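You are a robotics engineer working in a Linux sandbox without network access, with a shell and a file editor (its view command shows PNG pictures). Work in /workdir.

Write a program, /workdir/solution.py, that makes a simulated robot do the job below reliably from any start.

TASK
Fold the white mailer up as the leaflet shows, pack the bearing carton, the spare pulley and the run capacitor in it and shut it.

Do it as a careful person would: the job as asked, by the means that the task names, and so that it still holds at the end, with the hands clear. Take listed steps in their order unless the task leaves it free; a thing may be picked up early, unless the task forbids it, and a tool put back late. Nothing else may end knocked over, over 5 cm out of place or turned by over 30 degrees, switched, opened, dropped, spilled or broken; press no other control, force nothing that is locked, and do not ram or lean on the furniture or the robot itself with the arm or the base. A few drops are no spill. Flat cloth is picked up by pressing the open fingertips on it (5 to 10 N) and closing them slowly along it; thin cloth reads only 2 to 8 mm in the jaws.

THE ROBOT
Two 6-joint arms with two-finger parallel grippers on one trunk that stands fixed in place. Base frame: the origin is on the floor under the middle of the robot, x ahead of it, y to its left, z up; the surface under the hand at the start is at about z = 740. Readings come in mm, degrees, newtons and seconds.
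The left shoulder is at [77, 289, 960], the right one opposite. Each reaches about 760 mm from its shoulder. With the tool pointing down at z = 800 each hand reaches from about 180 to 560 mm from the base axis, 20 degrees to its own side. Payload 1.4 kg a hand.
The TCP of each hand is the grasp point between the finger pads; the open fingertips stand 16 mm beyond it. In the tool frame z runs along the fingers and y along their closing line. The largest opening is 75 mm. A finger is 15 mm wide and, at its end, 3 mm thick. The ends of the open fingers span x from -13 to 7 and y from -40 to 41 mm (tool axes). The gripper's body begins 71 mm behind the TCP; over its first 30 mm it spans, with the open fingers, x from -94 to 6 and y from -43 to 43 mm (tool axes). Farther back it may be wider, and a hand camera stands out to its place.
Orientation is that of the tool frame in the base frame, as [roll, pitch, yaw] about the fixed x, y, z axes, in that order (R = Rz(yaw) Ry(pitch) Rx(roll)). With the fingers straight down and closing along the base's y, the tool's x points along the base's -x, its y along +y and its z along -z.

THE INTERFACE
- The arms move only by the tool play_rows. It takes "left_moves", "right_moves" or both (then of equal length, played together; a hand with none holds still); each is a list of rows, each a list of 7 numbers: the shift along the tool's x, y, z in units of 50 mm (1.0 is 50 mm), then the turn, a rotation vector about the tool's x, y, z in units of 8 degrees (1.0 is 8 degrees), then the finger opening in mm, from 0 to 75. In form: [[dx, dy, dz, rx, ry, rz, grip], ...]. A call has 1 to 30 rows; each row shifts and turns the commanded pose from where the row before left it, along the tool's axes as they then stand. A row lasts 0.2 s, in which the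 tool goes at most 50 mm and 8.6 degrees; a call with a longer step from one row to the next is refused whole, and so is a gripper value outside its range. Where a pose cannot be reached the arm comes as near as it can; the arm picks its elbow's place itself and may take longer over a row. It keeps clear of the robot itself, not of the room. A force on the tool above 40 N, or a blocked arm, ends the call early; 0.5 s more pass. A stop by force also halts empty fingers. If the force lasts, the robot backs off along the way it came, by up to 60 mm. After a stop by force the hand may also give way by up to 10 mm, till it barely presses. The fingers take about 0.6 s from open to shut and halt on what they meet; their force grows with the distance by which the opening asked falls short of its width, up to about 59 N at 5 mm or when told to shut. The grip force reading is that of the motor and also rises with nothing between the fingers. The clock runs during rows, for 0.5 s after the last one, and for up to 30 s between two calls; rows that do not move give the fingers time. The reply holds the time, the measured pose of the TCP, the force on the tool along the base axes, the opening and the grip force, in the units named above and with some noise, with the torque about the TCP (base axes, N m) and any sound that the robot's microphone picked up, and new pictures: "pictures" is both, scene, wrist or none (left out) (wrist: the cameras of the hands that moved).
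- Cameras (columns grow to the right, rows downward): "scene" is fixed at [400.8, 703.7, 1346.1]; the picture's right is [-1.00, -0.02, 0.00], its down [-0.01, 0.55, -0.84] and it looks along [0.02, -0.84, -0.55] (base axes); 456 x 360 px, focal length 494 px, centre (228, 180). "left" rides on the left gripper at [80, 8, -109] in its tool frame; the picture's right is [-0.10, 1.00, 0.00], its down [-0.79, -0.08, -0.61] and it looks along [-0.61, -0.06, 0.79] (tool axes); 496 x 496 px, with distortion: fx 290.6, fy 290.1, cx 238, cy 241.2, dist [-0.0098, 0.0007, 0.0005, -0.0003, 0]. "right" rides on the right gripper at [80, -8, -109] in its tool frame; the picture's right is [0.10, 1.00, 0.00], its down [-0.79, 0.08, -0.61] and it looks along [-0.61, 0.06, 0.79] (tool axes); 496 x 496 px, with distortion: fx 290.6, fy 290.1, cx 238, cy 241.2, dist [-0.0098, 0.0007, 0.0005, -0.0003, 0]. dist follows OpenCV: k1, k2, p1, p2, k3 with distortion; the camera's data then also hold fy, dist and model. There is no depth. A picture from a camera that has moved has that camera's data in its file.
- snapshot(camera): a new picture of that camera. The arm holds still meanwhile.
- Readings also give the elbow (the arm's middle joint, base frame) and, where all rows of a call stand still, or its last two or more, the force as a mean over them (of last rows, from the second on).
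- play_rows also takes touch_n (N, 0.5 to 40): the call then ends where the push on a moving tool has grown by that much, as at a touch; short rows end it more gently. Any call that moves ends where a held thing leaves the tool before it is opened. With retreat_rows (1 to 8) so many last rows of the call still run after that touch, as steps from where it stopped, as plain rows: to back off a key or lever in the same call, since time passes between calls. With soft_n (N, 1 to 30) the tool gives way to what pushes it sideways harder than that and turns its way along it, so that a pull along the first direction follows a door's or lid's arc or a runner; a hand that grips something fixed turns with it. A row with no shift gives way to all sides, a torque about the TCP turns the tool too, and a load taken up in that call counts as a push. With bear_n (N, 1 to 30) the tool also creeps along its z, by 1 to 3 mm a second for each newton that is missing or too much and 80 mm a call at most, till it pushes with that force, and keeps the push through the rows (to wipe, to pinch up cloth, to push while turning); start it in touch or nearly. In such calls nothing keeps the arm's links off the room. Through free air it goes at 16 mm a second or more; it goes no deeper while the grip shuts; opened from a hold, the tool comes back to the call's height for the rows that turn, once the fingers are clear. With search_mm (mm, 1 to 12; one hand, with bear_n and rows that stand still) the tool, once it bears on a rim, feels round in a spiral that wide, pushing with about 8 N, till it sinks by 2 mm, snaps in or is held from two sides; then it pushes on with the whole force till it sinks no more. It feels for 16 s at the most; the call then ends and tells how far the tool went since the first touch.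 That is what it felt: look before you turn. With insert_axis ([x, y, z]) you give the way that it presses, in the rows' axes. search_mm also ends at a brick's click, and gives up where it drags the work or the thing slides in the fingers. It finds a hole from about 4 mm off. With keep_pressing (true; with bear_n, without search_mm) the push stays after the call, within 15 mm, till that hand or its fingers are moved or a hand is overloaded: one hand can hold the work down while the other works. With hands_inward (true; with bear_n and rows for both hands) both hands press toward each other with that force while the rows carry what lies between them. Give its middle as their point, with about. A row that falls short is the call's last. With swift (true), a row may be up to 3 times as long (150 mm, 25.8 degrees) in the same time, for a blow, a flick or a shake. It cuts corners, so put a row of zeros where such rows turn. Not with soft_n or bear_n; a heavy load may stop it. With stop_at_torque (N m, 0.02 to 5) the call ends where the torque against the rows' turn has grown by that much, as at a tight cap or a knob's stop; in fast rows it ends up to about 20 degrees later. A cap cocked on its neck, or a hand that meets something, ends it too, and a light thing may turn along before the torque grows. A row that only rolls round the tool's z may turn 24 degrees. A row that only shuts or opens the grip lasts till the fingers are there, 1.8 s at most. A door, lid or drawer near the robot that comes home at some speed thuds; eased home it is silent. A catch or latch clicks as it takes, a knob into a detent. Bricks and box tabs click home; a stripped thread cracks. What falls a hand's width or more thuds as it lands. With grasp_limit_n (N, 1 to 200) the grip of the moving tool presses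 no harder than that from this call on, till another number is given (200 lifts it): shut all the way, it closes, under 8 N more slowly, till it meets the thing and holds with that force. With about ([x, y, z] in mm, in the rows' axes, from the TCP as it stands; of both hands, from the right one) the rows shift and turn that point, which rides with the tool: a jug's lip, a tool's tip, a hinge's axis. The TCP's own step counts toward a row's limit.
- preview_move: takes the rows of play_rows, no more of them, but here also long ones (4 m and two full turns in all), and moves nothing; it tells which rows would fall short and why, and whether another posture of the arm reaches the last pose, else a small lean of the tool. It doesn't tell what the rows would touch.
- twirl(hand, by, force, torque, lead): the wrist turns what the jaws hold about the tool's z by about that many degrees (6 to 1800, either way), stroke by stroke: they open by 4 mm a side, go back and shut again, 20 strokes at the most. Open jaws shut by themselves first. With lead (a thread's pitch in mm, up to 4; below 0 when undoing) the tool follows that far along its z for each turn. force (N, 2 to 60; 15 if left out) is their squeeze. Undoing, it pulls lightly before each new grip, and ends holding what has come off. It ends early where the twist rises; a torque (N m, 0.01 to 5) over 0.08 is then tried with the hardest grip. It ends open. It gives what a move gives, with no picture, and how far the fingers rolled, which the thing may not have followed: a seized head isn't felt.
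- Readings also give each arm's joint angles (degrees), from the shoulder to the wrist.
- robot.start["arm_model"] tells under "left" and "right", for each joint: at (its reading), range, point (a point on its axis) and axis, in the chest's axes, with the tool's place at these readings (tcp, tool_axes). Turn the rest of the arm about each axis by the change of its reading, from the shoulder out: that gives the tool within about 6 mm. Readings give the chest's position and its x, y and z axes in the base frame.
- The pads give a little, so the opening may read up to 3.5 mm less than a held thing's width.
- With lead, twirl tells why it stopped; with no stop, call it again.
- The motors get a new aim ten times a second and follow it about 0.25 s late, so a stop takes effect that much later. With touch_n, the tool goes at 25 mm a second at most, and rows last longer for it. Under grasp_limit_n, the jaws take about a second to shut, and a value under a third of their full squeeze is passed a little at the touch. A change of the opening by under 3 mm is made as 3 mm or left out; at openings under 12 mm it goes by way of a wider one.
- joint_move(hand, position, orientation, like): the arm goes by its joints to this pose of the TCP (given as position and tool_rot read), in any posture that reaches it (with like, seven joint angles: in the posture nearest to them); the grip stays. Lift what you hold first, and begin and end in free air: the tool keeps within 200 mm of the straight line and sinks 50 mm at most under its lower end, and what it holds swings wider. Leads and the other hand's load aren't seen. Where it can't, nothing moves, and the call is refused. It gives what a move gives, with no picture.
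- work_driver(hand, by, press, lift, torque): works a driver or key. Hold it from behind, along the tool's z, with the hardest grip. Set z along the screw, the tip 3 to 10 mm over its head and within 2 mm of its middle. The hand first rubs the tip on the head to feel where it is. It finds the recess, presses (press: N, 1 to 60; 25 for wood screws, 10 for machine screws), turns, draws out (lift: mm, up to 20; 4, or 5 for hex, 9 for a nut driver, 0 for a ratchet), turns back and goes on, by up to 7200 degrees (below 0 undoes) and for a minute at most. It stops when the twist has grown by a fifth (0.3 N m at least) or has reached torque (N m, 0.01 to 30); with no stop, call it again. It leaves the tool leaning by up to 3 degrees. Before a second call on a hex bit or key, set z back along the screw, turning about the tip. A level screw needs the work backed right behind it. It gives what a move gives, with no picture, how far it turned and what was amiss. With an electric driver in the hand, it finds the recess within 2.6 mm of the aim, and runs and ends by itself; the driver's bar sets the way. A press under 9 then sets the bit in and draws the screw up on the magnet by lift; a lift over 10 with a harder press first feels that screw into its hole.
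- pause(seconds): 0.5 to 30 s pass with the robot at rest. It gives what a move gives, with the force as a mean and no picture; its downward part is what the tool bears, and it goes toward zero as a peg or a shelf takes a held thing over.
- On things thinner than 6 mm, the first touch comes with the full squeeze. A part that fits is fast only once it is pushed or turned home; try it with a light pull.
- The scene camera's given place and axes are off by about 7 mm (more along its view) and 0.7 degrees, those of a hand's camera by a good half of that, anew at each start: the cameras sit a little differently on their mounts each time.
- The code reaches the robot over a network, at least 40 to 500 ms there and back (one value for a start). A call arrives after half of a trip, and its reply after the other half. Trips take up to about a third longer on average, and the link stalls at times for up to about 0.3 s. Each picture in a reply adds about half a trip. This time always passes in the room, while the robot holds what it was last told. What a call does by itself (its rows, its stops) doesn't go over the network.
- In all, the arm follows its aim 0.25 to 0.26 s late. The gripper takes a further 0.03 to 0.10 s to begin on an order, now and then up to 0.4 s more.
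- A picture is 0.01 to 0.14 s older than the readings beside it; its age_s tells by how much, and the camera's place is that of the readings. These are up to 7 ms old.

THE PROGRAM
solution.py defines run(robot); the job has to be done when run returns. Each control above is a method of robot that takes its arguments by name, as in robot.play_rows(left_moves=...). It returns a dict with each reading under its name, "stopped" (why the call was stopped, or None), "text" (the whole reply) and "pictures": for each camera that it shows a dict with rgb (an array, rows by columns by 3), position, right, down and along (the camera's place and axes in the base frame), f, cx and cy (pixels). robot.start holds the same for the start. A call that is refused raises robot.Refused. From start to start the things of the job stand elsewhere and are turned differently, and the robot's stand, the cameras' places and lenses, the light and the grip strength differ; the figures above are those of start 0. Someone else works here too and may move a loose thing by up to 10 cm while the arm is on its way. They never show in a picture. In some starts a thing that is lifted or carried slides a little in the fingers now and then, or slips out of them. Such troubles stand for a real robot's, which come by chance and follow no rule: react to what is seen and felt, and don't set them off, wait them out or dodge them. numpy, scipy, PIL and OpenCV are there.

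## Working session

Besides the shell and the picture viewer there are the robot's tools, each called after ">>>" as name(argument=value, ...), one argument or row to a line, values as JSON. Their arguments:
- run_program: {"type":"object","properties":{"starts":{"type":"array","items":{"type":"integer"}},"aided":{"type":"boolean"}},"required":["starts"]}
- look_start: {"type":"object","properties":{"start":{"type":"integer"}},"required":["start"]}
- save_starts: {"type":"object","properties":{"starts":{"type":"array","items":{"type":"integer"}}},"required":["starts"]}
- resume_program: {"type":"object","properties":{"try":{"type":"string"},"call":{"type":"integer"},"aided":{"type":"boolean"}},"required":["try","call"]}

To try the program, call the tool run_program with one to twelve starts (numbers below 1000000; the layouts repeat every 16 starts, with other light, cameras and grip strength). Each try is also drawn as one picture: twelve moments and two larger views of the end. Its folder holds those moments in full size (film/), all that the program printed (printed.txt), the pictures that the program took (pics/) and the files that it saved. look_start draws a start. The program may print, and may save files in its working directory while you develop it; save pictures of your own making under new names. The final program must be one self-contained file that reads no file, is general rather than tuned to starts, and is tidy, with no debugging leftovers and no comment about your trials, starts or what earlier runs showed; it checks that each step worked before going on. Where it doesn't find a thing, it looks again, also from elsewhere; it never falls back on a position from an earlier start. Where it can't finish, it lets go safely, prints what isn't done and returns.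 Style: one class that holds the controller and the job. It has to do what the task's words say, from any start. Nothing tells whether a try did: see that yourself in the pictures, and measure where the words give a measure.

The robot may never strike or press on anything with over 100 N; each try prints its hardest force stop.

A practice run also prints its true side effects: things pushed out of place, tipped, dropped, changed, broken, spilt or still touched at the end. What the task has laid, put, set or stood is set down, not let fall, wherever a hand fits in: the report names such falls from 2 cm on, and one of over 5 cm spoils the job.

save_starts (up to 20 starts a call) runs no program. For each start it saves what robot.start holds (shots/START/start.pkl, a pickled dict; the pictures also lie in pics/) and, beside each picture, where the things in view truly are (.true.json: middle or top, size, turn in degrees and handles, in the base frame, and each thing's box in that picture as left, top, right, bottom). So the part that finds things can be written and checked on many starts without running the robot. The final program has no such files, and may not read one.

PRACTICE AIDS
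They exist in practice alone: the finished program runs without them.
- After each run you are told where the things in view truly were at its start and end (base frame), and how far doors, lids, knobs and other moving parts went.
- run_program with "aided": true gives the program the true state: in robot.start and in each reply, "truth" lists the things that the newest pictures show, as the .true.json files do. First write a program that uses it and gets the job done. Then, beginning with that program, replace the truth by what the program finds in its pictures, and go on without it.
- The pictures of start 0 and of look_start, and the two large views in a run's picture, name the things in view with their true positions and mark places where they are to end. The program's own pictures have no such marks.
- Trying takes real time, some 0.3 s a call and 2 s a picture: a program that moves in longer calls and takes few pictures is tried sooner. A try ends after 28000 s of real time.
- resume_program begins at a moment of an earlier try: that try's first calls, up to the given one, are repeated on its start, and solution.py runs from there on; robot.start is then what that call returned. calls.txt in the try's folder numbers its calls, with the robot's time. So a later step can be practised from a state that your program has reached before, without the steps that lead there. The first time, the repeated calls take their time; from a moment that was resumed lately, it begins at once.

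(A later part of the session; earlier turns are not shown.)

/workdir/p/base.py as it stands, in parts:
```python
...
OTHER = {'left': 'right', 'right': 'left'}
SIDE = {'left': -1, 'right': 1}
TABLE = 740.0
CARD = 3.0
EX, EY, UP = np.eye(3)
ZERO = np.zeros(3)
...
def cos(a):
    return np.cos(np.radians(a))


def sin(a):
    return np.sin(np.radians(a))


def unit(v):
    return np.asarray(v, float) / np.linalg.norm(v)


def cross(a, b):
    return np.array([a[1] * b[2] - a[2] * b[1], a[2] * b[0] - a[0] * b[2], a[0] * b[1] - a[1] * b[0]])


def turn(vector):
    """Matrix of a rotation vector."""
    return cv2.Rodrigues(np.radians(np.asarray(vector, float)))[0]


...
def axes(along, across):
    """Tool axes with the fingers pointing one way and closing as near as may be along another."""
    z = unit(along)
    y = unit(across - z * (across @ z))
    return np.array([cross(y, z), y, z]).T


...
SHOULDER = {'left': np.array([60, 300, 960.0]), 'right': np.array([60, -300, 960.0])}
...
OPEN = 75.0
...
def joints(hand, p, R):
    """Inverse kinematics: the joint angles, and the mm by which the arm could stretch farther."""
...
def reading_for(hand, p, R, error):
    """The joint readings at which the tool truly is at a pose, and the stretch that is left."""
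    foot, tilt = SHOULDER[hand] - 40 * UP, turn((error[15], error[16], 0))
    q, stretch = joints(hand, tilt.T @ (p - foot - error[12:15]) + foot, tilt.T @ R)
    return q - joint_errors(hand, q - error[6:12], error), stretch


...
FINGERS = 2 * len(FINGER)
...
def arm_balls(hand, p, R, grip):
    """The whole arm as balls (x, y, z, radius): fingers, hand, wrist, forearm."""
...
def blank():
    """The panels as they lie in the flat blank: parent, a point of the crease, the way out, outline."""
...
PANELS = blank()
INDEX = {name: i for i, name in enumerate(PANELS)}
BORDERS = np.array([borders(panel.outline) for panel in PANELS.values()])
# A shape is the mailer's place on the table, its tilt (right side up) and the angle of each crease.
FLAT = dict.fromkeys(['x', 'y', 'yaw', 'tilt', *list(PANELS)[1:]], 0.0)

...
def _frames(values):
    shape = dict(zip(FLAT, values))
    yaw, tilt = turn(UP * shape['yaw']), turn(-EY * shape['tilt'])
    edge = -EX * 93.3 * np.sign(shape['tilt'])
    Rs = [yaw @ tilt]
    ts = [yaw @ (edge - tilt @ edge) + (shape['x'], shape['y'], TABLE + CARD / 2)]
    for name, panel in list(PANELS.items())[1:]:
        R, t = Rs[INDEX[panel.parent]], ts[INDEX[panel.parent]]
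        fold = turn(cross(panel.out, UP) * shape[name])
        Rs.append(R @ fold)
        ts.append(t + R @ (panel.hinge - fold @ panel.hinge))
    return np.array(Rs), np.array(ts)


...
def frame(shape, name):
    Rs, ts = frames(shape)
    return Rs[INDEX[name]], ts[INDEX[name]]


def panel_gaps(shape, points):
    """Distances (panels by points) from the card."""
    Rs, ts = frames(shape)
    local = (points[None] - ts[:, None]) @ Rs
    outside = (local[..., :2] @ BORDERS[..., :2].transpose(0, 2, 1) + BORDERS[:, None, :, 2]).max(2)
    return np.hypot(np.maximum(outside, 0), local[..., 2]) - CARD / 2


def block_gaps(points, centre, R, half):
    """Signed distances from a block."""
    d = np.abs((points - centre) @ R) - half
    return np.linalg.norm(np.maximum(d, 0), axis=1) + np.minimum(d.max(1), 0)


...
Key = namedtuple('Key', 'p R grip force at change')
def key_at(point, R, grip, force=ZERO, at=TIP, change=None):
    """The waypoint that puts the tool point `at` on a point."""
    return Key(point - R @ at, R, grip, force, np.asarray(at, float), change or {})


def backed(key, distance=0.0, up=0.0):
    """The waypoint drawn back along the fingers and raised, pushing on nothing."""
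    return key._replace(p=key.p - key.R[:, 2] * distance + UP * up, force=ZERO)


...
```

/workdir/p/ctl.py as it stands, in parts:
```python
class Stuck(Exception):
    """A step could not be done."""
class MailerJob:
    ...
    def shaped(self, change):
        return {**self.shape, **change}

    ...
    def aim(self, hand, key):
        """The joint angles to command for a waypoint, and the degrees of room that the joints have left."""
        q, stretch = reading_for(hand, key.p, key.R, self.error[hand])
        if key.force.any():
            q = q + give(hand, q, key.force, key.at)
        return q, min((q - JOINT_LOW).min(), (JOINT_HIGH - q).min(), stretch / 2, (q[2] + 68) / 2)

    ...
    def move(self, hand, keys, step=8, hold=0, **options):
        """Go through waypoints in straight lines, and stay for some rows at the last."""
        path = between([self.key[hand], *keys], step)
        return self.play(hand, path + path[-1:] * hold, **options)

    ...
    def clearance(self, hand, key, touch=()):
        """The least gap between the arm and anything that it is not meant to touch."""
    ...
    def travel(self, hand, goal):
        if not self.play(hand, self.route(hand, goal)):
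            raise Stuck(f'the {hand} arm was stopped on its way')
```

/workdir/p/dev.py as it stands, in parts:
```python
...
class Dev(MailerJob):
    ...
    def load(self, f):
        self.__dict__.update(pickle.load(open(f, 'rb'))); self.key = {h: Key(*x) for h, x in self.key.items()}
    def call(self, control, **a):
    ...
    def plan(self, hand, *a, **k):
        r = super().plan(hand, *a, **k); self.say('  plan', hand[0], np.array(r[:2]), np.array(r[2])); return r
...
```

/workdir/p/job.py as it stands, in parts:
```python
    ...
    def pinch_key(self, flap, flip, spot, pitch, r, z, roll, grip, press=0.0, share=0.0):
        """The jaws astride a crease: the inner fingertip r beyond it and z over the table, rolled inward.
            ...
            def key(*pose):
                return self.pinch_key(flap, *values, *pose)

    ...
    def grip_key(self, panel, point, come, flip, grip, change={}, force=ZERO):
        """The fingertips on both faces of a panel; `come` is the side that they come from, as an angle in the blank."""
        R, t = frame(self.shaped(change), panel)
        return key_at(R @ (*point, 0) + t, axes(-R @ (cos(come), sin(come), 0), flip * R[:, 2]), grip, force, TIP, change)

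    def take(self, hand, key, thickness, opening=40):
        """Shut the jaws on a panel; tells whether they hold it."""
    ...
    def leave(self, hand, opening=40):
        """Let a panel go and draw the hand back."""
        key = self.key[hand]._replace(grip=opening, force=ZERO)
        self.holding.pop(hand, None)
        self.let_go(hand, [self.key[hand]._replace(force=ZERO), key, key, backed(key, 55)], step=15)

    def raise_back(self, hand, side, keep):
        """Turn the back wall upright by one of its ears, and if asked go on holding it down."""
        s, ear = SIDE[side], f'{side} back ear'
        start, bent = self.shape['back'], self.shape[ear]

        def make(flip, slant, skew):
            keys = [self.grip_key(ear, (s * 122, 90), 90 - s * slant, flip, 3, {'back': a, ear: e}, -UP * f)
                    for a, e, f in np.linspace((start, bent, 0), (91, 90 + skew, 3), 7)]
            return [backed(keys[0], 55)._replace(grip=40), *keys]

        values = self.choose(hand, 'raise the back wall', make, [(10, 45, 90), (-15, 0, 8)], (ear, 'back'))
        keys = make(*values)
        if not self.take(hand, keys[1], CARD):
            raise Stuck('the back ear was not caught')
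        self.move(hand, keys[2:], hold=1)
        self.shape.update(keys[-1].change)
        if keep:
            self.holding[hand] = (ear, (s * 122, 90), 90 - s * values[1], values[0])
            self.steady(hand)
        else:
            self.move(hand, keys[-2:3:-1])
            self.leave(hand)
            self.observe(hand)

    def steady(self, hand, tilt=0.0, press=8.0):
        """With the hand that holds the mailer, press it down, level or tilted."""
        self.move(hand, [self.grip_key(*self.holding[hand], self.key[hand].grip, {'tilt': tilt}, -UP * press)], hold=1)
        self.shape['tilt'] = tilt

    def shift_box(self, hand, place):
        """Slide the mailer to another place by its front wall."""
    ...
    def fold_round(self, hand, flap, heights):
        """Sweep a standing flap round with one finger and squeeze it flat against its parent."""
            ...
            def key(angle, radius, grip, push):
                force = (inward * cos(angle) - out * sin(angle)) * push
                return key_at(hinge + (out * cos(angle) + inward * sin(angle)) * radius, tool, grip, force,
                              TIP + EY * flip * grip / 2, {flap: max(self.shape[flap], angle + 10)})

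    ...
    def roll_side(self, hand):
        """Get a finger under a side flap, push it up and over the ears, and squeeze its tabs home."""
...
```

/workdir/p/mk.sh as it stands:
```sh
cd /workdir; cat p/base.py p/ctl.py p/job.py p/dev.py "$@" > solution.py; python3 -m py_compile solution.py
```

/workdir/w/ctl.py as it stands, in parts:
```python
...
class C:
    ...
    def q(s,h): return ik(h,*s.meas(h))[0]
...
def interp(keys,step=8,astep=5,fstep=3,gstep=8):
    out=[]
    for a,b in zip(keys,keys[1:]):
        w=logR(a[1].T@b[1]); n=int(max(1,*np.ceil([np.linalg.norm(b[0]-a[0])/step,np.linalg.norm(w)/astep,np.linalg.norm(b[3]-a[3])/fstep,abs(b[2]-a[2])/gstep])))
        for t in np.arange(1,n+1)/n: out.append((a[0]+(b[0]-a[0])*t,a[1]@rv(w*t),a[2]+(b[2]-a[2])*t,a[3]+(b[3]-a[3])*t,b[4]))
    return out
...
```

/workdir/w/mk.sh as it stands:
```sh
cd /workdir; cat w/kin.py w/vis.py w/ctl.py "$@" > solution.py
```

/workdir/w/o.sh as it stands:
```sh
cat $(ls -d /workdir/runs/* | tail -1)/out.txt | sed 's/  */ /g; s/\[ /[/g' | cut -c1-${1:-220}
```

>>> resume_program(
  try="004_start0",
  call=35,
  aided=true,
)

```text
start 0: the program ran to its end; ended at 221 s after 76 calls; force stops 0; side effects: none; picture: runs/023_start0/film.png
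truly, at the start (base frame, mm): white mailer middle [374.0, -138.0, 741.0], turned -129.0 degrees; bearing carton middle [509.0, 118.0, 749.0], turned 107.0 degrees; white mailer inside top [377.0, -140.0, 743.0], turned -129.0 degrees; spare pulley middle [564.0, -58.0, 749.0], turned -30.0 degrees; run capacitor middle [620.0, 89.0, 750.0], turned -49.0 degrees; white mailer right outer wall middle [296.0, -235.0, 741.0], turned to -0.0 degrees (shut 90.0, open 0.0); white mailer back wall middle [445.0, -195.0, 741.0], turned to -0.0 degrees (shut 90.0, open 0.0); white mailer left front ear middle [378.0, 9.0, 741.0], turned to -0.0 degrees (shut 90.0, open 0.0); white mailer right back ear middle [371.0, -284.0, 741.0], turned to 0.0 degrees (shut 90.0, open 0.0); white mailer right wall top middle [274.0, -262.0, 741.0], turned to 0.0 degrees (shut 90.0, open 0.0); white mailer front wall middle [304.0, -81.0, 741.0], turned to 0.0 degrees (shut 90.0, open 0.0); white mailer right front ear middle [232.0, -172.0, 741.0], turned to -0.0 degrees (shut 90.0, open 0.0); white mailer right inner wall middle [252.0, -289.0, 741.0], turned to 0.0 degrees (shut 90.0, open 0.0); white mailer left outer wall middle [453.0, -40.0, 741.0], turned to -0.0 degrees (shut 90.0, open 0.0); white mailer lid middle [514.0, -250.0, 741.0], turned to -0.0 degrees (shut 90.0, open 0.0); white mailer right lid wing middle [448.0, -333.0, 741.0], turned to 0.0 degrees (shut 90.0, open 0.0)
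truly, at the end (base frame, mm): white mailer middle [380.0, -144.0, 741.0], turned -129.0 degrees; bearing carton middle [509.0, 118.0, 749.0], turned 107.0 degrees; white mailer inside top [384.0, -147.0, 743.0], turned -129.0 degrees; spare pulley middle [564.0, -58.0, 749.0], turned -30.0 degrees; run capacitor middle [620.0, 89.0, 750.0], turned -49.0 degrees; white mailer front wall middle [329.0, -103.0, 772.0], turned to 77.2 degrees (shut 90.0, open 0.0); white mailer left front ear middle [399.0, -10.0, 770.0], turned to -9.2 degrees (shut 90.0, open 0.0); white mailer left outer wall middle [459.0, -47.0, 742.0], turned to 0.1 degrees (shut 90.0, open 0.0); white mailer left wall top middle [481.0, -20.0, 742.0], turned to -0.0 degrees (shut 90.0, open 0.0); white mailer back wall middle [451.0, -201.0, 741.0], turned to 0.0 degrees (shut 90.0, open 0.0); white mailer left back ear middle [523.0, -110.0, 742.0], turned to 0.3 degrees (shut 90.0, open 0.0); white mailer left inner wall middle [502.0, 7.0, 742.0], turned to -0.0 degrees (shut 90.0, open 0.0); white mailer lid middle [520.0, -257.0, 742.0], turned to 0.0 degrees (shut 90.0, open 0.0); white mailer left lid wing middle [587.0, -175.0, 742.0], turned to 0.2 degrees (shut 90.0, open 0.0); white mailer right lid wing middle [455.0, -339.0, 742.0], turned to 0.1 degrees (shut 90.0, open 0.0); white mailer tuck flap middle [587.0, -310.0, 742.0], turned to -0.0 degrees (shut 90.0, open 0.0)
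truly, parts that move: white mailer right outer wall turns from 90 (shut) to 0 (open) degrees: -0 at the start, -0 to -0 on the way, 0 at the end; white mailer back wall turns from 90 (shut) to 0 (open) degrees: -0 at the start, -0.1 to 0.1 on the way, 0 at the end; white mailer left front ear turns from 90 (shut) to 0 (open) degrees: -0 at the start, -25.2 to -0 on the way, -9.2 at the end; white mailer right back ear turns from 90 (shut) to 0 (open) degrees: 0 at the start, 0 to 0 on the way, 0 at the end; white mailer right wall top turns from 90 (shut) to 0 (open) degrees: 0 at the start, 0 to 0 on the way, -0 at the end; white mailer front wall turns from 90 (shut) to 0 (open) degrees: 0 at the start, 0 to 146.4 on the way, 77.2 at the end; white mailer right front ear turns from 90 (shut) to 0 (open) degrees: -0 at the start, -0 to -0 on the way, 0 at the end; white mailer right inner wall turns from 90 (shut) to 0 (open) degrees: 0 at the start, 0 to 0 on the way, 0 at the end
```

```bash
cd /workdir; sh w/o.sh 260
```

```text
# 40 r tips [285 -363 193] [285 -438 193] err [0 0 0] g75/0 [374.0, -138.0, 741.0] -129.0 0 
389.6266176873105 -138.2381454450349 -128.53546597738597 [389.6 -138.6 -128.7]
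 plan r [1.2 7. ] [1. -37.8 -9.5]
# 49 r tips [-44 -128 74] [-43 -53 67] err [1 1 -4] g75/0 [374.0, -137.0, 742.0] -129.0 0 front=6
 plan r [1.2 7.5] [1. -40. -10.2]
# 58 r tips [-44 -129 75] [-44 -54 69] err [3 -1 -3] g75/0 [374.0, -137.0, 742.0] -129.0 0 front=18
 plan r [1.1 6.9] [1. -39.1 -9.7]
# 67 r tips [-45 -125 75] [-45 -51 69] err [1 0 -2] g74/0 [374.0, -138.0, 742.0] -129.0 0 front=25
 plan r [1.2 6.9] [1. -39.1 -9.8]
# 76 r tips [-46 -125 75] [-46 -50 68] err [0 0 -3] g75/0 [375.0, -138.0, 742.0] -129.0 0 front=34
 plan r [1.2 7.2] [1. -39.5 -10.1]
# 83 r tips [-46 -118 90] [-46 -43 87] err [1 -2 -2] g75/0 [377.0, -141.0, 742.0] -129.0 0 front=41
 plan r [1.4 7.5] [1. -39. -10.6]
# 90 r tips [-45 -113 89] [-45 -38 86] err [1 -1 -2] g75/0 [380.0, -144.0, 742.0] -130.0 0 front=41
 plan r [1.4 6.9] [1. -38.9 -10.7]
# 97 r tips [-45 -112 88] [-45 -38 84] err [0 -1 -4] g75/0 [380.0, -144.0, 742.0] -130.0 0 front=60
 plan r [1.4 7.1] [1. -39.6 -11. ]
# 104 r tips [-46 -97 89] [-46 -22 86] err [0 -1 -3] g75/0 [380.0, -144.0, 741.0] -129.0 0 front=70
 plan r [1.5 6.9] [1. -38.4 -11. ]
# 111 r tips [-45 -88 89] [-45 -13 86] err [0 -1 -3] g75/0 [380.0, -144.0, 741.0] -129.0 0 front=77 lfe=-9
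 plan r [477. -1.] [1. 81.8 -12.5]
 plan r [477. -1.] [1. 81.6 -12.3]
Traceback (most recent call last):
 File "solution.py", line 801, in run
 try: exp(c)
 ~~~^^^
 File "solution.py", line 808, in exp
 c.fold_lying('right','left back ear',(78,85,92),85)
 ~~~~~~~~~~~~^^^^^^^^^^^^^^^^^^^^^^^^^^^^^^^^^^^^^^^
 File "solution.py", line 577, in fold_lying
 values = self.choose(hand, f'fold the {flap}', make, [spots, (-25, 0, 25)], ('table', *PANELS))
 File "solution.py", line 464, in choose
 raise Stuck(f'the {hand} hand finds no way to {what}')
<run_path>.Stuck: the right hand finds no way to fold the left back ear

n 111
```

```bash
cd /workdir; cat > p/off.py <<'E'
import sys,os,time
exec(''.join(open('/workdir/p/'+f).read() for f in('base.py','sight.py','ctl.py','job.py','dev.py') if os.path.exists('/workdir/p/'+f)))
class Off(Dev):
    """runs the planners without a robot: moves are taken as done"""
    def __init__(s,f,quiet=False):
        s.load(f); s.quiet=quiet; s.seen=[]; s.reply={}
    def say(s,*a):
        if not s.quiet: print(*a)
    def keep(s): pass
    def play(s,hand,path,**o): s.key[hand]=path[-1]; return True
    def squeeze(s,hand,f): s.key[hand]=s.key[hand]._replace(grip=3); return 3
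    def check(s,hand,*a): s.seen.append((dict(s.key),s.shaped(s.key[hand].change)))
    def observe(s,hand): s.shape.update(s.key[hand].change); s.check(hand)
    def why(s,hand,keys,touch):
        for k in keys:
            b=arm_balls(hand,k.p,k.R,k.grip); P,r=b[:,:3],b[:,3]; card=panel_gaps(s.shaped(k.change),P)-r; t=P[:,2]-r-TABLE
            for n in touch:
                if n=='table' or n in INDEX: (t if n=='table' else card[INDEX[n]])[:FINGERS]=99
            i,j=np.unravel_index(card.argmin(),card.shape); q,room=s.aim(hand,k)
            print(q.round(),f'room {room:.0f} clear {s.clearance(hand,k,touch):.0f} card {card.min():.0f} {list(PANELS)[i]} ball {j-FINGERS} table {t.min():.0f}',{n[:4]:round((block_gaps(P,*B)-r).min()) for n,B in s.blocks.items()})
    def choose(s,hand,what,make,ranges,touch=(),**o):
        cost,room,v=s.plan(hand,make,ranges,touch,**o); s.rooms=getattr(s,'rooms',[])+[(what,round(room))]
        if room<2 and not s.quiet: print(what); s.why(hand,make(*v),touch)
        return v
def draw(scenes,views=((-60,30),(30,25)),size=330,f='/workdir/w/v.png',scale=0.62):
    ims=[]
    for keys,shape in scenes:
      for az,el in views:
        im=np.full((size,size,3),235,'u1'); az=az+shape['yaw']; d=np.array([cos(el)*cos(az),cos(el)*sin(az),sin(el)]); r=unit(cross(UP,d)); u=cross(d,r); c=np.array([shape['x'],shape['y'],830])
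        pr=lambda P:np.c_[(P-c)@r*scale+size/2,-(P-c)@u*scale+size/2]; L=[]
        for n,P in PANELS.items():
            R,t=frame(shape,n); W=np.c_[P.outline,np.zeros(len(P.outline))]@R.T+t; L.append(((W.mean(0)-c)@d-(500 if W[:,2].max()<750 else 0),'p',W,int(170+70*abs(R[:,2]@unit([.3,.5,.8])))))
        for h,k in keys.items():
            for i,b in enumerate(arm_balls(h,k.p,k.R,k.grip)): L.append(((b[:3]-c)@d,'b',b,(200,60,60) if i==FINGERS+11 else (70,70,160) if h=='left' else (60,130,60)))
        for _,t,W,col in sorted(L,key=lambda x:x[0]):
            if t=='p': Q=pr(W).round().astype('i4'); cv2.fillPoly(im,[Q],(col,col,col-25)); cv2.polylines(im,[Q],True,(90,60,20),1)
            else: q=tuple(pr(W[None,:3])[0].round().astype(int).tolist()); cv2.circle(im,q,max(1,int(W[3]*scale)),col,-1); cv2.circle(im,q,max(1,int(W[3]*scale)),(20,20,20),1)
        ims.append(im)
    k=4
    while len(ims)%k: ims.append(ims[0]*0)
    cv2.imwrite(f,np.vstack([np.hstack(ims[i:i+k]) for i in range(0,len(ims),k)])[...,::-1])
E
cat > w/t.py <<'E'
exec(open('p/off.py').read())
c=Off('runs/023_start0/st111.pkl')
def make(flip, spot, pitch):
    return [c.pinch_key('left back ear', flip, spot, pitch, *pose) for pose in ((-10, 3, -2, OPEN, 20), (-15, 3, 48, 55, 20), (-55, 3, 2, OPEN, 20), (-55, 3, 48, 12, 20))]
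for f in(1,-1): c.why('right',make(f,85,0),('table',*PANELS))
E
python3 w/t.py
```

```text
[ 18.  94. -74.  80.  -2.  58.] room -8 clear -5 card 78 front ball 11 table 85 {'leaf': 138, 'bear': 157, 'spar': -5, 'run ': 135}
[ 6. 55. 22. -1. 23. 52.] room 45 clear 50 card 54 back ball 6 table 57 {'leaf': 120, 'bear': 192, 'spar': 50, 'run ': 195}
[ 15.  71. -29.  56.   0.  54.] room 17 clear 37 card 75 left front ear ball 11 table 87 {'leaf': 132, 'bear': 187, 'spar': 37, 'run ': 183}
[ 0. 52. 30. -6. 24. 46.] room 49 clear 38 card 38 back ball 6 table 41 {'leaf': 110, 'bear': 243, 'spar': 108, 'run ': 262}
[  26.   75.  -36.   64.    5. -116.] room 2 clear -5 card 75 left front ear ball 2 table 85 {'leaf': 138, 'bear': 114, 'spar': -5, 'run ': 133}
[  15.   48.   38.   -9.   24. -112.] room 6 clear 50 card 54 floor ball 2 table 57 {'leaf': 119, 'bear': 189, 'spar': 50, 'run ': 195}
[  23.   60.   -8.   49.    7. -118.] room -0 clear 36 card 74 left front ear ball 1 table 87 {'leaf': 131, 'bear': 151, 'spar': 36, 'run ': 181}
[  10.   47.   48.  -15.   26. -117.] room 1 clear 38 card 38 floor ball 2 table 41 {'leaf': 109, 'bear': 242, 'spar': 108, 'run ': 262}
```

```bash
cd /workdir; cat > w/t.py <<'E'
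exec(open('p/off.py').read())
c=Off('runs/023_start0/st111.pkl')
print(c.error, c.shape['x'],c.shape['y'])
k=c.pinch_key('left back ear', 1, 85, 0, -10, 3, -2, OPEN, 0); print(k.p,joints('right',k.p,k.R),reading_for('right',k.p,k.R,c.error['right']))
E
python3 w/t.py; cat w/cal2.py | cut -c1-250; cat runs/004_start0/printed.txt | tail -8 | cut -c1-300
```

```text
{'left': array([-1.3, -1.8, -0.6, -0.1, -0.3, -0.1,  0.3,  0.4, -0.1, -1.9, -0.2, -1.9,  4.4,  0.1, -0.3, -0.3, -0.5,  0.9,  1.4]), 'right': array([-0.7,  2.8,  2.3, -0.2,  0.3, -0.2,  0.2,  0.2,  0.8, -5.7, -0.7, -0.5, -4.4, -0.1,  3. ,  0.5, -1. ,  0.9,  1.6])} 395.8638249131347 -144.4961508166569
[ 533.5 -103.2  757.7] (array([ 18.8,  85.9, -76.2,  82.1,  -1.1,  57.3]), np.float64(-11.865275863722559)) (array([ 18.5,  87.1, -77. ,  87.5,  -0.4,  57.6]), np.float64(-16.595754180609106))
from cal0 import *
D=pickle.load(open('w/cal.pkl','rb'))
for (run,h),V in list(D.items())[:1]+list(D.items())[3:]:
    print(run,h)
    for v in V:
        p,R=fk(h,v['q']); Rt=v['R']@v['mR'].T; pt=v['t']-Rt@v['mt']
        print(v['q'].round().astype(int),p.round().astype(int),'dp',pt-p,'dR',logR(Rt@R.T),'dq',ik(h,pt,Rt)[0]-v['q'])
```

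```bash
cd /workdir; python3 - <<'E'
s=open('p/base.py').read()
s=s.replace("""# A shape is the mailer's place on the table, its tilt (right side up) and the angle of each crease.
FLAT = dict.fromkeys(['x', 'y', 'yaw', 'tilt', *list(PANELS)[1:]], 0.0)""","""# A shape is the mailer's place on the table, how far its floor is tilted (right side up) or
# reared (front up), and the angle of each crease.
FLAT = dict.fromkeys(['x', 'y', 'yaw', 'tilt', 'rear', *list(PANELS)[1:]], 0.0)""")
s=s.replace("""turn(-EY * shape['tilt'])
    edge = -EX * 93.3 * np.sign(shape['tilt'])""","""turn((-shape['rear'], -shape['tilt'], 0))
    edge = np.array([-93.3 * np.sign(shape['tilt']), 59, 0])""")
open('p/base.py','w').write(s)
s=open('p/job.py').read()
a=s.index("    def raise_back("); b=s.index("    def steady(")
s=s[:a]+'''    def raise_front(self, hand):
        """Take the prised-up front wall, rear the floor with it to start the back crease, and overbend it."""
        rest = self.shape['front']

        def make(flip, spot, slant, depth, ahead, rear):
            def key(front, back=0.0):
                return self.grip_key('front', (spot, depth - 121.6), slant - 90, flip, 3, {'front': front, 'rear': back, 'back': back})

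            first = key(rest + ahead)
            astride = first._replace(p=first.p - first.R[:, 1] * flip * max(0, 63 * sin(ahead) - 27), grip=OPEN, change={})
            rearing = [key(max(rest + ahead, rest + 18 + 0.41 * a, a + 15), a) for a in np.linspace(0, rear, 6)]
            return [backed(astride, 50), astride, first, *rearing, *(key(a) for a in np.linspace(rearing[0].change['front'], 148, 7))]

        values = self.choose(hand, 'raise the front wall', make,
                             [(-60, 0, 60), (-50, 0, 50), (20, 27, 32), (5, 20, 42), (45, 62, 62)], ('front',))
        keys = make(*values)
        self.travel(hand, keys[0])
        self.move(hand, [keys[1]], hold=1)
        self.check(hand)
        self.move(hand, [keys[2]], grasp_limit_n=200)
        self.squeeze(hand, 200)
        self.check(hand)
        self.move(hand, keys[3:9], hold=1)
        self.check(hand)
        self.move(hand, keys[8:2:-1] + keys[9:], hold=2)
        self.check(hand)
        self.move(hand, [k for k in keys[:8:-1] if k.change['front'] > 75])
        self.leave(hand)
        self.observe(hand)

    def raise_back(self, hand):
        """Overbend the back wall by one of its ears."""
        s, ear = SIDE[hand], f'{hand} back ear'
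        rest, bent = self.shape['back'], self.shape[ear]

        def make(flip, slant, ahead, middle, end):
            keys = [self.grip_key(ear, (s * 122, 92), 90 - s * slant, flip, 3,
                                  {'back': a, ear: np.interp(a, (rest, 90, 148), (bent + ahead, middle, end))})
                    for a in np.linspace(rest, 148, 10)]
            astride = keys[0]._replace(p=keys[0].p - keys[0].R[:, 1] * flip * 22 * sin(ahead), grip=45, change={})
            return [backed(astride, 50), astride, *keys]

        keys = make(*self.choose(hand, 'raise the back wall', make, [(30, 55, 85), (0, 15, 45), (-20, 0, 40), (-30, -5, 5)], (ear,)))
        self.travel(hand, keys[0])
        self.move(hand, [keys[1]], hold=1)
        self.check(hand)
        self.move(hand, [keys[2]], grasp_limit_n=200)
        self.squeeze(hand, 200)
        self.check(hand)
        self.move(hand, keys[3:], hold=2)
        self.check(hand)
        self.move(hand, [k for k in keys[:1:-1] if k.change['back'] > 70])
        self.shape.update(self.key[hand].change)
        self.leave(hand)
        self.observe(hand)

    def hold_front(self, hand):
        """Take hold of the front wall on the hand's own side, to keep the mailer still for the other."""
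        s = SIDE[hand]

        def make(flip, spot, slant, front):
            keys = [self.grip_key('front', (s * spot, -97), s * slant - 90, flip, 3, {'front': front, 'tilt': -s * tilt}, -UP * 8)
                    for tilt in (0, 8)]
            return [backed(keys[0], 55)._replace(grip=40), *keys]

        values = self.choose(hand, 'hold the front wall', make, [(35, 60, 72), (10, 35, 55), (80, 90, 90)], ('front', f'{hand} front ear'))
        flip, spot, slant, front = values
        if not self.take(hand, make(*values)[1], CARD):
            raise Stuck('the front wall was not caught')
        self.shape['front'] = front
        self.holding[hand] = ('front', (s * spot, -97), s * slant - 90, flip)
        self.steady(hand)

'''+s[b:]
open('p/job.py','w').write(s)
s=open('p/dev.py').read()
s=s.replace("self.key = {h: Key(*x) for h, x in self.key.items()}","self.key = {h: Key(*x) for h, x in self.key.items()}; self.shape = {**FLAT, **self.shape}")
open('p/dev.py','w').write(s)
E
cat > w/t.py <<'E'
exec(open('p/off.py').read())
c=Off('runs/023_start0/st67.pkl'); t=time.time()
c.raise_front('right'); c.shape.update(front=78,back=28,rear=0)
c.shift_box('right',(400,-135,-103))
c.raise_back('right'); c.shape.update({'back':78,'right back ear':0})
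draw([c.seen[i] for i in (0,2,3,6,8)],views=((-20,15),(-90,25))); c.seen=[]
c.hold_front('left')
c.fold_round('right','right front ear',(-100,-92,-85))
c.fold_round('right','right back ear',(85,92,100))
c.roll_side('right'); print(time.time()-t)
E
python3 w/t.py
```

```text
  plan r [18.1  6.9] [ -1.  -44.6  26.   25.7  42.   60.3]
  plan r [ 0.  27.9] [-1.  0.  0.]
  plan r [290.    4.1] [ 1.  62.  41.7  0.4 -6.1]
  plan l [ 0.  35.6] [ 1. 60. 35. 90.]
  plan r [ 0.7 15.8] [ -1.  -92.2  14.5  -6.5]
  plan r [761.1   0.2] [  1.   87.7  61.6 -25. ]
fold the right back ear
[-23.  36.  27.  13.  58. -67.] room 30 clear 23 card 29 right wing ball -25 table 23 {'leaf': 50, 'bear': 397, 'spar': 261, 'run ': 412}
[-17.  41.  27.  -1.  55. -57.] room 33 clear -3 card -3 right wing ball -21 table -2 {'leaf': 51, 'bear': 356, 'spar': 216, 'run ': 368}
[-18.  39.  30.  -0.  56. -59.] room 32 clear 1 card 14 right wing ball -25 table 1 {'leaf': 60, 'bear': 364, 'spar': 229, 'run ': 381}
[-18.  36.  35.  -1.  56. -60.] room 32 clear 5 card 20 right outer ball -40 table 5 {'leaf': 75, 'bear': 364, 'spar': 235, 'run ': 387}
[-17.  33.  40.  -5.  56. -58.] room 32 clear 8 card 24 right outer ball -40 table 8 {'leaf': 94, 'bear': 357, 'spar': 234, 'run ': 386}
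[-15.  31.  44. -10.  55. -54.] room 33 clear 11 card 16 right wing ball -1 table 11 {'leaf': 111, 'bear': 344, 'spar': 225, 'run ': 378}
[-11.  31.  46. -15.  53. -49.] room 35 clear 2 card 2 right wing ball -1 table 11 {'leaf': 123, 'bear': 326, 'spar': 211, 'run ': 363}
[ -8.  32.  45. -20.  51. -45.] room 37 clear 2 card 2 right wing ball 0 table 10 {'leaf': 129, 'bear': 308, 'spar': 193, 'run ': 345}
[ -4.  34.  46. -25.  48. -41.] room 39 clear -4 card -4 lid ball -9 table 4 {'leaf': 154, 'bear': 296, 'spar': 170, 'run ': 323}
[ -7.  32.  45. -20.  50. -44.] room 38 clear 1 card 1 right wing ball 0 table 10 {'leaf': 130, 'bear': 303, 'spar': 188, 'run ': 340}
[-16.  22.  47.  -3.  55. -56.] room 33 clear 8 card 8 right wing ball -9 table 41 {'leaf': 130, 'bear': 356, 'spar': 245, 'run ': 394}
  plan r [ 0.  19.8] [-1.  0. 52. 20. 28.]
4.276312351226807
```

View /workdir/w/v.png

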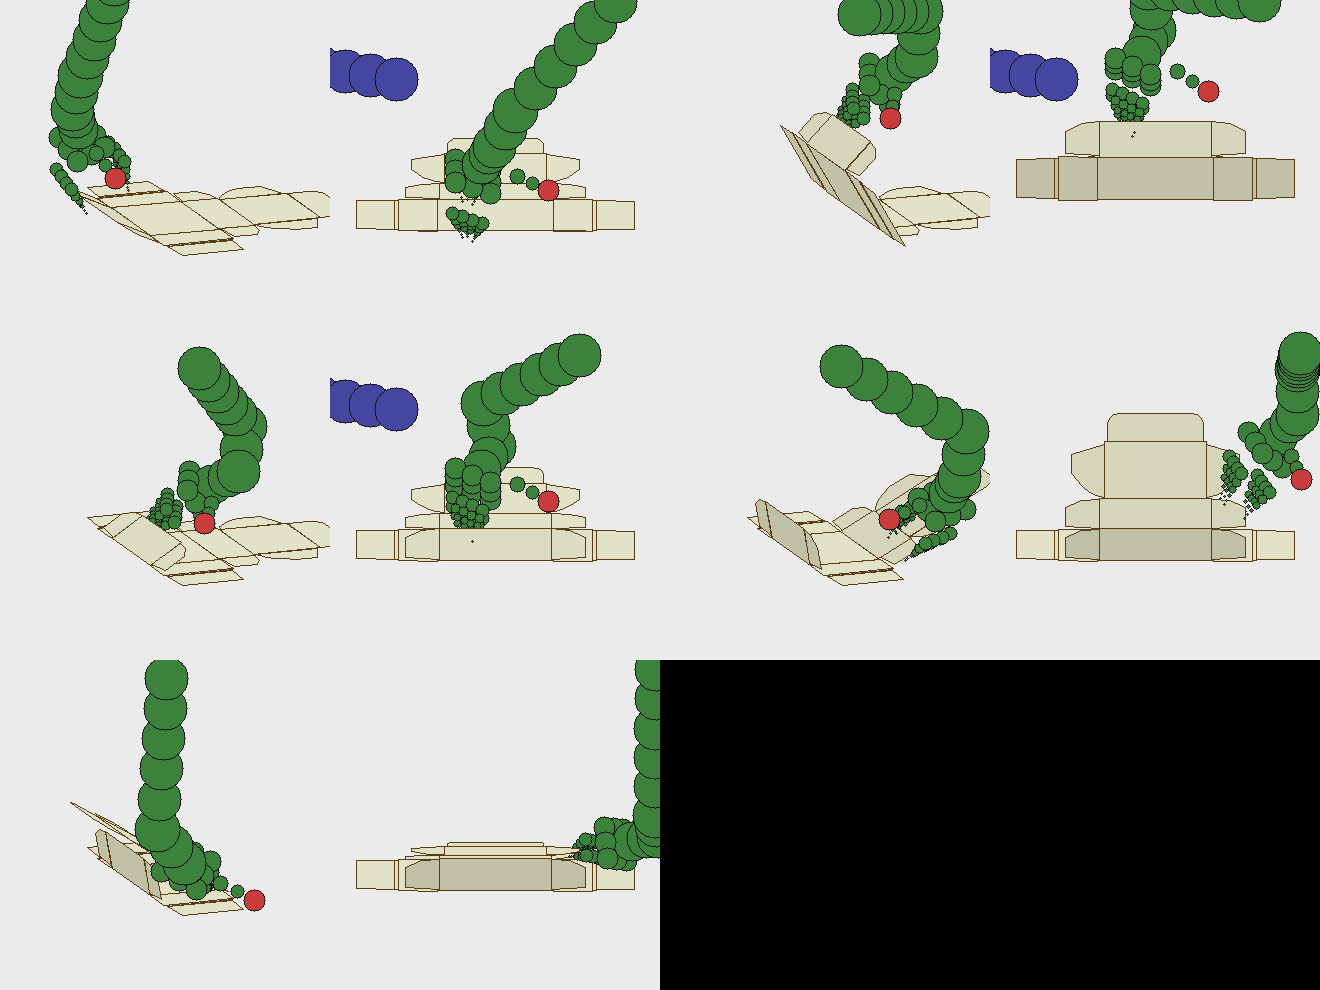

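```bash
cd /workdir; cat > p/x2.py <<'E'
def exp(c):
    c.load('/workdir/runs/023_start0/st67.pkl')
    c.raise_front('right')
    c.shift_box('right',(400,-135,-103))
    c.raise_back('right')
E
sh p/mk.sh p/x2.py
```

```text
(no output)
```

>>> resume_program(
  try="023_start0",
  call=67,
  aided=true,
)

```text
start 0: the program ran to its end; ended at 169 s after 30 calls; force stops 0; side effects: none; picture: runs/024_start0/film.png
truly, at the start (base frame, mm): white mailer middle [374.0, -138.0, 741.0], turned -129.0 degrees; bearing carton middle [509.0, 118.0, 749.0], turned 107.0 degrees; white mailer inside top [377.0, -140.0, 743.0], turned -129.0 degrees; spare pulley middle [564.0, -58.0, 749.0], turned -30.0 degrees; run capacitor middle [620.0, 89.0, 750.0], turned -49.0 degrees; white mailer right outer wall middle [296.0, -235.0, 741.0], turned to -0.0 degrees (shut 90.0, open 0.0); white mailer back wall middle [445.0, -195.0, 741.0], turned to -0.0 degrees (shut 90.0, open 0.0); white mailer left front ear middle [378.0, 9.0, 741.0], turned to -0.0 degrees (shut 90.0, open 0.0); white mailer right back ear middle [371.0, -284.0, 741.0], turned to 0.0 degrees (shut 90.0, open 0.0); white mailer right wall top middle [274.0, -262.0, 741.0], turned to 0.0 degrees (shut 90.0, open 0.0); white mailer front wall middle [304.0, -81.0, 741.0], turned to 0.0 degrees (shut 90.0, open 0.0); white mailer right front ear middle [232.0, -172.0, 741.0], turned to -0.0 degrees (shut 90.0, open 0.0); white mailer right inner wall middle [252.0, -289.0, 741.0], turned to 0.0 degrees (shut 90.0, open 0.0); white mailer left outer wall middle [453.0, -40.0, 741.0], turned to -0.0 degrees (shut 90.0, open 0.0); white mailer lid middle [514.0, -250.0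, 741.0], turned to -0.0 degrees (shut 90.0, open 0.0); white mailer right lid wing middle [448.0, -333.0, 741.0], turned to 0.0 degrees (shut 90.0, open 0.0)
truly, at the end (base frame, mm): white mailer middle [391.0, -140.0, 742.0], turned -105.0 degrees; bearing carton middle [509.0, 118.0, 749.0], turned 107.0 degrees; white mailer inside top [394.0, -141.0, 743.0], turned -105.0 degrees; spare pulley middle [566.0, -39.0, 749.0], turned -33.0 degrees; run capacitor middle [620.0, 89.0, 750.0], turned -49.0 degrees; white mailer front wall middle [324.0, -121.0, 771.0], turned to 71.5 degrees (shut 90.0, open 0.0); white mailer right front ear middle [293.0, -233.0, 770.0], turned to -1.1 degrees (shut 90.0, open 0.0); white mailer left front ear middle [355.0, -9.0, 770.0], turned to -1.1 degrees (shut 90.0, open 0.0); white mailer right outer wall middle [357.0, -260.0, 742.0], turned to 0.0 degrees (shut 90.0, open 0.0); white mailer left outer wall middle [424.0, -19.0, 742.0], turned to 0.2 degrees (shut 90.0, open 0.0); white mailer back wall middle [478.0, -164.0, 742.0], turned to -0.1 degrees (shut 90.0, open 0.0); white mailer left wall top middle [433.0, 14.0, 742.0], turned to 0.0 degrees (shut 90.0, open 0.0); white mailer right inner wall middle [339.0, -327.0, 742.0], turned to 0.0 degrees (shut 90.0, open 0.0); white mailer right back ear middle [446.0, -275.0, 742.0], turned to 0.3 degrees (shut 90.0, open 0.0); white mailer left back ear middle [508.0, -51.0, 742.0], turned to 0.3 degrees (shut 90.0, open 0.0); white mailer left inner wall middle [442.0, 47.0, 742.0], turned to -0.0 degrees (shut 90.0, open 0.0)
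truly, parts that move: white mailer right outer wall turns from 90 (shut) to 0 (open) degrees: -0 at the start, -0 to -0 on the way, 0 at the end; white mailer back wall turns from 90 (shut) to 0 (open) degrees: -0 at the start, -0.1 to 9.9 on the way, -0.1 at the end; white mailer left front ear turns from 90 (shut) to 0 (open) degrees: -0 at the start, -4.4 to -0 on the way, -1.1 at the end; white mailer right back ear turns from 90 (shut) to 0 (open) degrees: 0 at the start, 0 to 0.3 on the way, 0.3 at the end; white mailer right wall top turns from 90 (shut) to 0 (open) degrees: 0 at the start, 0 to 0 on the way, -0 at the end; white mailer front wall turns from 90 (shut) to 0 (open) degrees: 0 at the start, 0 to 138.4 on the way, 71.5 at the end; white mailer right front ear turns from 90 (shut) to 0 (open) degrees: -0 at the start, -1.1 to -0 on the way, -1.1 at the end; white mailer right inner wall turns from 90 (shut) to 0 (open) degrees: 0 at the start, 0 to 0 on the way, 0 at the end
```

```bash
cd /workdir; sh w/o.sh 260
```

```text
 plan r [18.1 6.9] [-1. -44.6 26. 25.7 42. 60.3]
# 71 r tips [-44 -122 16] [-44 -54 46] err [1 0 2] g74/0 [374.0, -138.0, 742.0] -129.0 0 front=25
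# 76 r tips [-51 -73 44] [-51 -69 46] err [-6 2 10] g4/18 [391.0, -145.0, 741.0] -130.0 0 front=54
# 79 r tips [-46 21 137] [-46 23 135] err [-1 -5 6] g3/11 [401.0, -159.0, 808.0] -129.0 27 front=106 back=10 lid=9 tuck=3
# 83 r tips [-54 -28 40] [-54 -25 36] err [-9 1 16] g4/18 [373.0, -125.0, 741.0] -127.0 0 front=138 tuck=1 lfe=-4
# 88 r tips [-21 -93 82] [-21 -53 89] err [-1 0 -1] g40/0 [382.0, -127.0, 742.0] -129.0 0 front=74 tuck=1 lfe=-1
 plan r [0. 27.9] [-1. 0. 0.]
# 97 r tips [3 -100 86] [2 -61 95] err [2 0 -2] g40/0 [391.0, -140.0, 742.0] -105.0 0 front=72 lfe=-1 rfe=-1
 plan r [47708.9 -38. ] [1. 72. 45. -0.6 -4.6]
 plan r [51084.4 -38.3] [-1. 64.4 30. -1.3 -30. ]
Traceback (most recent call last):
 File "solution.py", line 851, in run
 try: exp(c)
 ~~~^^^
 File "solution.py", line 858, in exp
 c.raise_back('right')
 ~~~~~~~~~~~~^^^^^^^^^
 File "solution.py", line 655, in raise_back
 keys = make(*self.choose(hand, 'raise the back wall', make, [(30, 55, 85), (0, 15, 45), (-20, 0, 40), (-30, -5, 5)], (ear,)))
 ~~~~~~~~~~~^^^^^^^^^^^^^^^^^^^^^^^^^^^^^^^^^^^^^^^^^^^^^^^^^^^^^^^^^^^^^^^^^^^^^^^^^^^^^^^^^^^^^^^^^^^^^^^^^^^^
 File "solution.py", line 465, in choose
 raise Stuck(f'the {hand} hand finds no way to {what}')
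<run_path>.Stuck: the right hand finds no way to raise the back wall

n 97
```

```bash
cd /workdir
python3 - <<'E'
s=open('p/base.py').read()
s=s.replace("""# A shape is the mailer's place on the table, how far its floor is tilted (right side up) or
# reared (front up), and the angle of each crease.
FLAT = dict.fromkeys(['x', 'y', 'yaw', 'tilt', 'rear', *list(PANELS)[1:]], 0.0)""","""# A shape is the mailer's place on the table, its tilt (right side up) and the angle of each crease.
FLAT = dict.fromkeys(['x', 'y', 'yaw', 'tilt', *list(PANELS)[1:]], 0.0)""")
s=s.replace("""turn((-shape['rear'], -shape['tilt'], 0))
    edge = np.array([-93.3 * np.sign(shape['tilt']), 59, 0])""","""turn(-EY * shape['tilt'])
    edge = -EX * 93.3 * np.sign(shape['tilt'])""")
open('p/base.py','w').write(s)
s=open('p/job.py').read()
a=s.index("    def raise_front("); b=s.index("    def hold_front(")
s=s[:a]+'''    def raise_front(self, hand):
        """Take the prised-up front wall and overbend it."""
        rest = self.shape['front']

        def make(flip, spot, slant, depth, ahead):
            keys = [self.grip_key('front', (spot, depth - 121.6), slant - 90, flip, 3, {'front': a}, -UP * push)
                    for a, push in np.linspace((rest + ahead, 1), (153, 3), 8)]
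            aside = keys[0].R[:, 1] * flip * max(0, 63 * sin(ahead) - 27)
            astride = keys[0]._replace(p=keys[0].p - aside, grip=OPEN, force=ZERO, change={})
            return [backed(astride, 50), astride, *keys]

        first, astride, *keys = make(*self.choose(hand, 'raise the front wall', make,
                                                  [(-60, 0, 60), (-50, 0, 50), (20, 30, 32), (0, 5, 42)], ('front',)))
        self.travel(hand, first)
        self.move(hand, [astride], hold=1)
        self.move(hand, keys[:1], grasp_limit_n=200)
        self.squeeze(hand, 200)
        self.check(hand)
        self.move(hand, keys[1:], hold=2)
        self.check(hand)
        self.move(hand, [key for key in keys[::-1] if key.change['front'] > 78])
        self.leave(hand)
        self.observe(hand)

    def raise_back(self, hand):
        """Overbend the back wall by an ear, which the other hand lifts off the table by tilting the blank."""
        s, ear, helper = SIDE[hand], f'{hand} back ear', OTHER[hand]
        rest, bent = self.shape['back'], self.shape[ear]
        tilt = 9.0 * s * (rest < 35)

        def make(flip, slant, ahead, middle, end):
            keys = [self.grip_key(ear, (s * 120, 92), 90 - s * slant, flip, 3,
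                                  {'back': a, 'tilt': np.interp(a, (rest, rest + 60), (tilt, 0)),
                                   ear: np.interp(a, (rest, 90, 153), (bent + ahead, middle, end))}, -UP * push)
                    for a, push in np.linspace((rest, 0), (153, 3), 10)]
            astride = keys[0]._replace(p=keys[0].p - keys[0].R[:, 1] * flip * 22 * sin(ahead), grip=45, change={'tilt': tilt})
            return [backed(astride, 50), astride, *keys]

        first, astride, *keys = make(*self.choose(hand, 'raise the back wall', make,
                                                  [(30, 55, 85), (0, 10, 45), (-20, 0, 40), (-30, -5, 5)], (ear,)))
        if tilt:
            self.hold_front(helper)
            self.steady(helper, tilt, 2)
        self.travel(hand, first)
        self.move(hand, [astride], hold=1)
        self.check(hand)
        self.move(hand, keys[:1], grasp_limit_n=200)
        self.squeeze(hand, 200)
        self.check(hand)
        if tilt:
            self.leave(helper)
            self.park(helper)
        self.move(hand, keys[1:6], hold=2)
        self.check(hand)
        self.move(hand, keys[6:], hold=2)
        self.check(hand)
        self.move(hand, [key for key in keys[::-1] if key.change['back'] > 78])
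        self.shape.update(self.key[hand].change)
        self.leave(hand)
        self.observe(hand)

    def park(self, hand):
        """Take the hand out of the way, to its own side."""
        self.travel(hand, key_at(SHOULDER[hand] + (230, -40 * SIDE[hand], -40), axes(-UP, EY), self.key[hand].grip))

'''+s[b:]
open('p/job.py','w').write(s)
E
cat > p/x2.py <<'E'
def exp(c):
    c.load('/workdir/runs/024_start0/st97.pkl')
    c.raise_back('right')
    c.hold_front('left')
    c.fold_round('right','right front ear',(-100,-92,-85))
    c.fold_round('right','right back ear',(85,92,100))
    c.roll_side('right')
E
sh p/mk.sh p/x2.py
```

```text
(no output)
```

>>> resume_program(
  try="024_start0",
  call=97,
  aided=true,
)

```text
start 0: the program ran to its end; ended at 169 s after 0 calls; force stops 0; side effects: none; picture: runs/025_start0/film.png
truly, at the start (base frame, mm): white mailer middle [374.0, -138.0, 741.0], turned -129.0 degrees; bearing carton middle [509.0, 118.0, 749.0], turned 107.0 degrees; white mailer inside top [377.0, -140.0, 743.0], turned -129.0 degrees; spare pulley middle [564.0, -58.0, 749.0], turned -30.0 degrees; run capacitor middle [620.0, 89.0, 750.0], turned -49.0 degrees; white mailer right outer wall middle [296.0, -235.0, 741.0], turned to -0.0 degrees (shut 90.0, open 0.0); white mailer back wall middle [445.0, -195.0, 741.0], turned to -0.0 degrees (shut 90.0, open 0.0); white mailer left front ear middle [378.0, 9.0, 741.0], turned to -0.0 degrees (shut 90.0, open 0.0); white mailer right back ear middle [371.0, -284.0, 741.0], turned to 0.0 degrees (shut 90.0, open 0.0); white mailer right wall top middle [274.0, -262.0, 741.0], turned to 0.0 degrees (shut 90.0, open 0.0); white mailer front wall middle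 [304.0, -81.0, 741.0], turned to 0.0 degrees (shut 90.0, open 0.0); white mailer right front ear middle [232.0, -172.0, 741.0], turned to -0.0 degrees (shut 90.0, open 0.0); white mailer right inner wall middle [252.0, -289.0, 741.0], turned to 0.0 degrees (shut 90.0, open 0.0); white mailer left outer wall middle [453.0, -40.0, 741.0], turned to -0.0 degrees (shut 90.0, open 0.0); white mailer lid middle [514.0, -250.0, 741.0], turned to -0.0 degrees (shut 90.0, open 0.0); white mailer right lid wing middle [448.0, -333.0, 741.0], turned to 0.0 degrees (shut 90.0, open 0.0)
truly, at the end (base frame, mm): white mailer middle [391.0, -140.0, 742.0], turned -105.0 degrees; bearing carton middle [509.0, 118.0, 749.0], turned 107.0 degrees; white mailer inside top [394.0, -141.0, 743.0], turned -105.0 degrees; spare pulley middle [566.0, -39.0, 749.0], turned -33.0 degrees; run capacitor middle [620.0, 89.0, 750.0], turned -49.0 degrees; white mailer front wall middle [324.0, -121.0, 771.0], turned to 71.5 degrees (shut 90.0, open 0.0); white mailer right front ear middle [293.0, -233.0, 770.0], turned to -1.1 degrees (shut 90.0, open 0.0); white mailer left front ear middle [355.0, -9.0, 770.0], turned to -1.1 degrees (shut 90.0, open 0.0); white mailer right outer wall middle [357.0, -260.0, 742.0], turned to 0.0 degrees (shut 90.0, open 0.0); white mailer left outer wall middle [424.0, -19.0, 742.0], turned to 0.2 degrees (shut 90.0, open 0.0); white mailer back wall middle [478.0, -164.0, 742.0], turned to -0.1 degrees (shut 90.0, open 0.0); white mailer left wall top middle [433.0, 14.0, 742.0], turned to 0.0 degrees (shut 90.0, open 0.0); white mailer right inner wall middle [339.0, -327.0, 742.0], turned to 0.0 degrees (shut 90.0, open 0.0); white mailer right back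 ear middle [446.0, -275.0, 742.0], turned to 0.3 degrees (shut 90.0, open 0.0); white mailer left back ear middle [508.0, -51.0, 742.0], turned to 0.3 degrees (shut 90.0, open 0.0); white mailer left inner wall middle [442.0, 47.0, 742.0], turned to -0.0 degrees (shut 90.0, open 0.0)
truly, parts that move: white mailer right outer wall turns from 90 (shut) to 0 (open) degrees: -0 at the start, -0 to -0 on the way, 0 at the end; white mailer back wall turns from 90 (shut) to 0 (open) degrees: -0 at the start, -0.1 to 9.9 on the way, -0.1 at the end; white mailer left front ear turns from 90 (shut) to 0 (open) degrees: -0 at the start, -4.4 to -0 on the way, -1.1 at the end; white mailer right back ear turns from 90 (shut) to 0 (open) degrees: 0 at the start, 0 to 0.3 on the way, 0.3 at the end; white mailer right wall top turns from 90 (shut) to 0 (open) degrees: 0 at the start, 0 to 0 on the way, 0 at the end; white mailer front wall turns from 90 (shut) to 0 (open) degrees: 0 at the start, 0 to 138.4 on the way, 71.5 at the end; white mailer right front ear turns from 90 (shut) to 0 (open) degrees: -0 at the start, -1.1 to -0 on the way, -1.1 at the end; white mailer right inner wall turns from 90 (shut) to 0 (open) degrees: 0 at the start, 0 to 0 on the way, 0 at the end
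```

```bash
cd /workdir; sh w/o.sh 260
```

```text
 plan r [18725.6 -26.2] [1. 67.3 45. -5.5 -6. ]
 plan r [18607.4 -25.9] [1. 67.7 45. -5.1 -5.9]
 ~~~^^^
 File "solution.py", line 864, in exp
 c.raise_back('right')
 ~~~~~~~~~~~~^^^^^^^^^
 File "solution.py", line 650, in raise_back
 first, astride, *keys = make(*self.choose(hand, 'raise the back wall', make,
 ~~~~~~~~~~~^^^^^^^^^^^^^^^^^^^^^^^^^^^^^^^^^^^
 [(30, 55, 85), (0, 10, 45), (-20, 0, 40), (-30, -5, 5)], (ear,)))
 ^^^^^^^^^^^^^^^^^^^^^^^^^^^^^^^^^^^^^^^^^^^^^^^^^^^^^^^^^^^^^^^^
 File "solution.py", line 464, in choose
 raise Stuck(f'the {hand} hand finds no way to {what}')
<run_path>.Stuck: the right hand finds no way to raise the back wall

n 97
```

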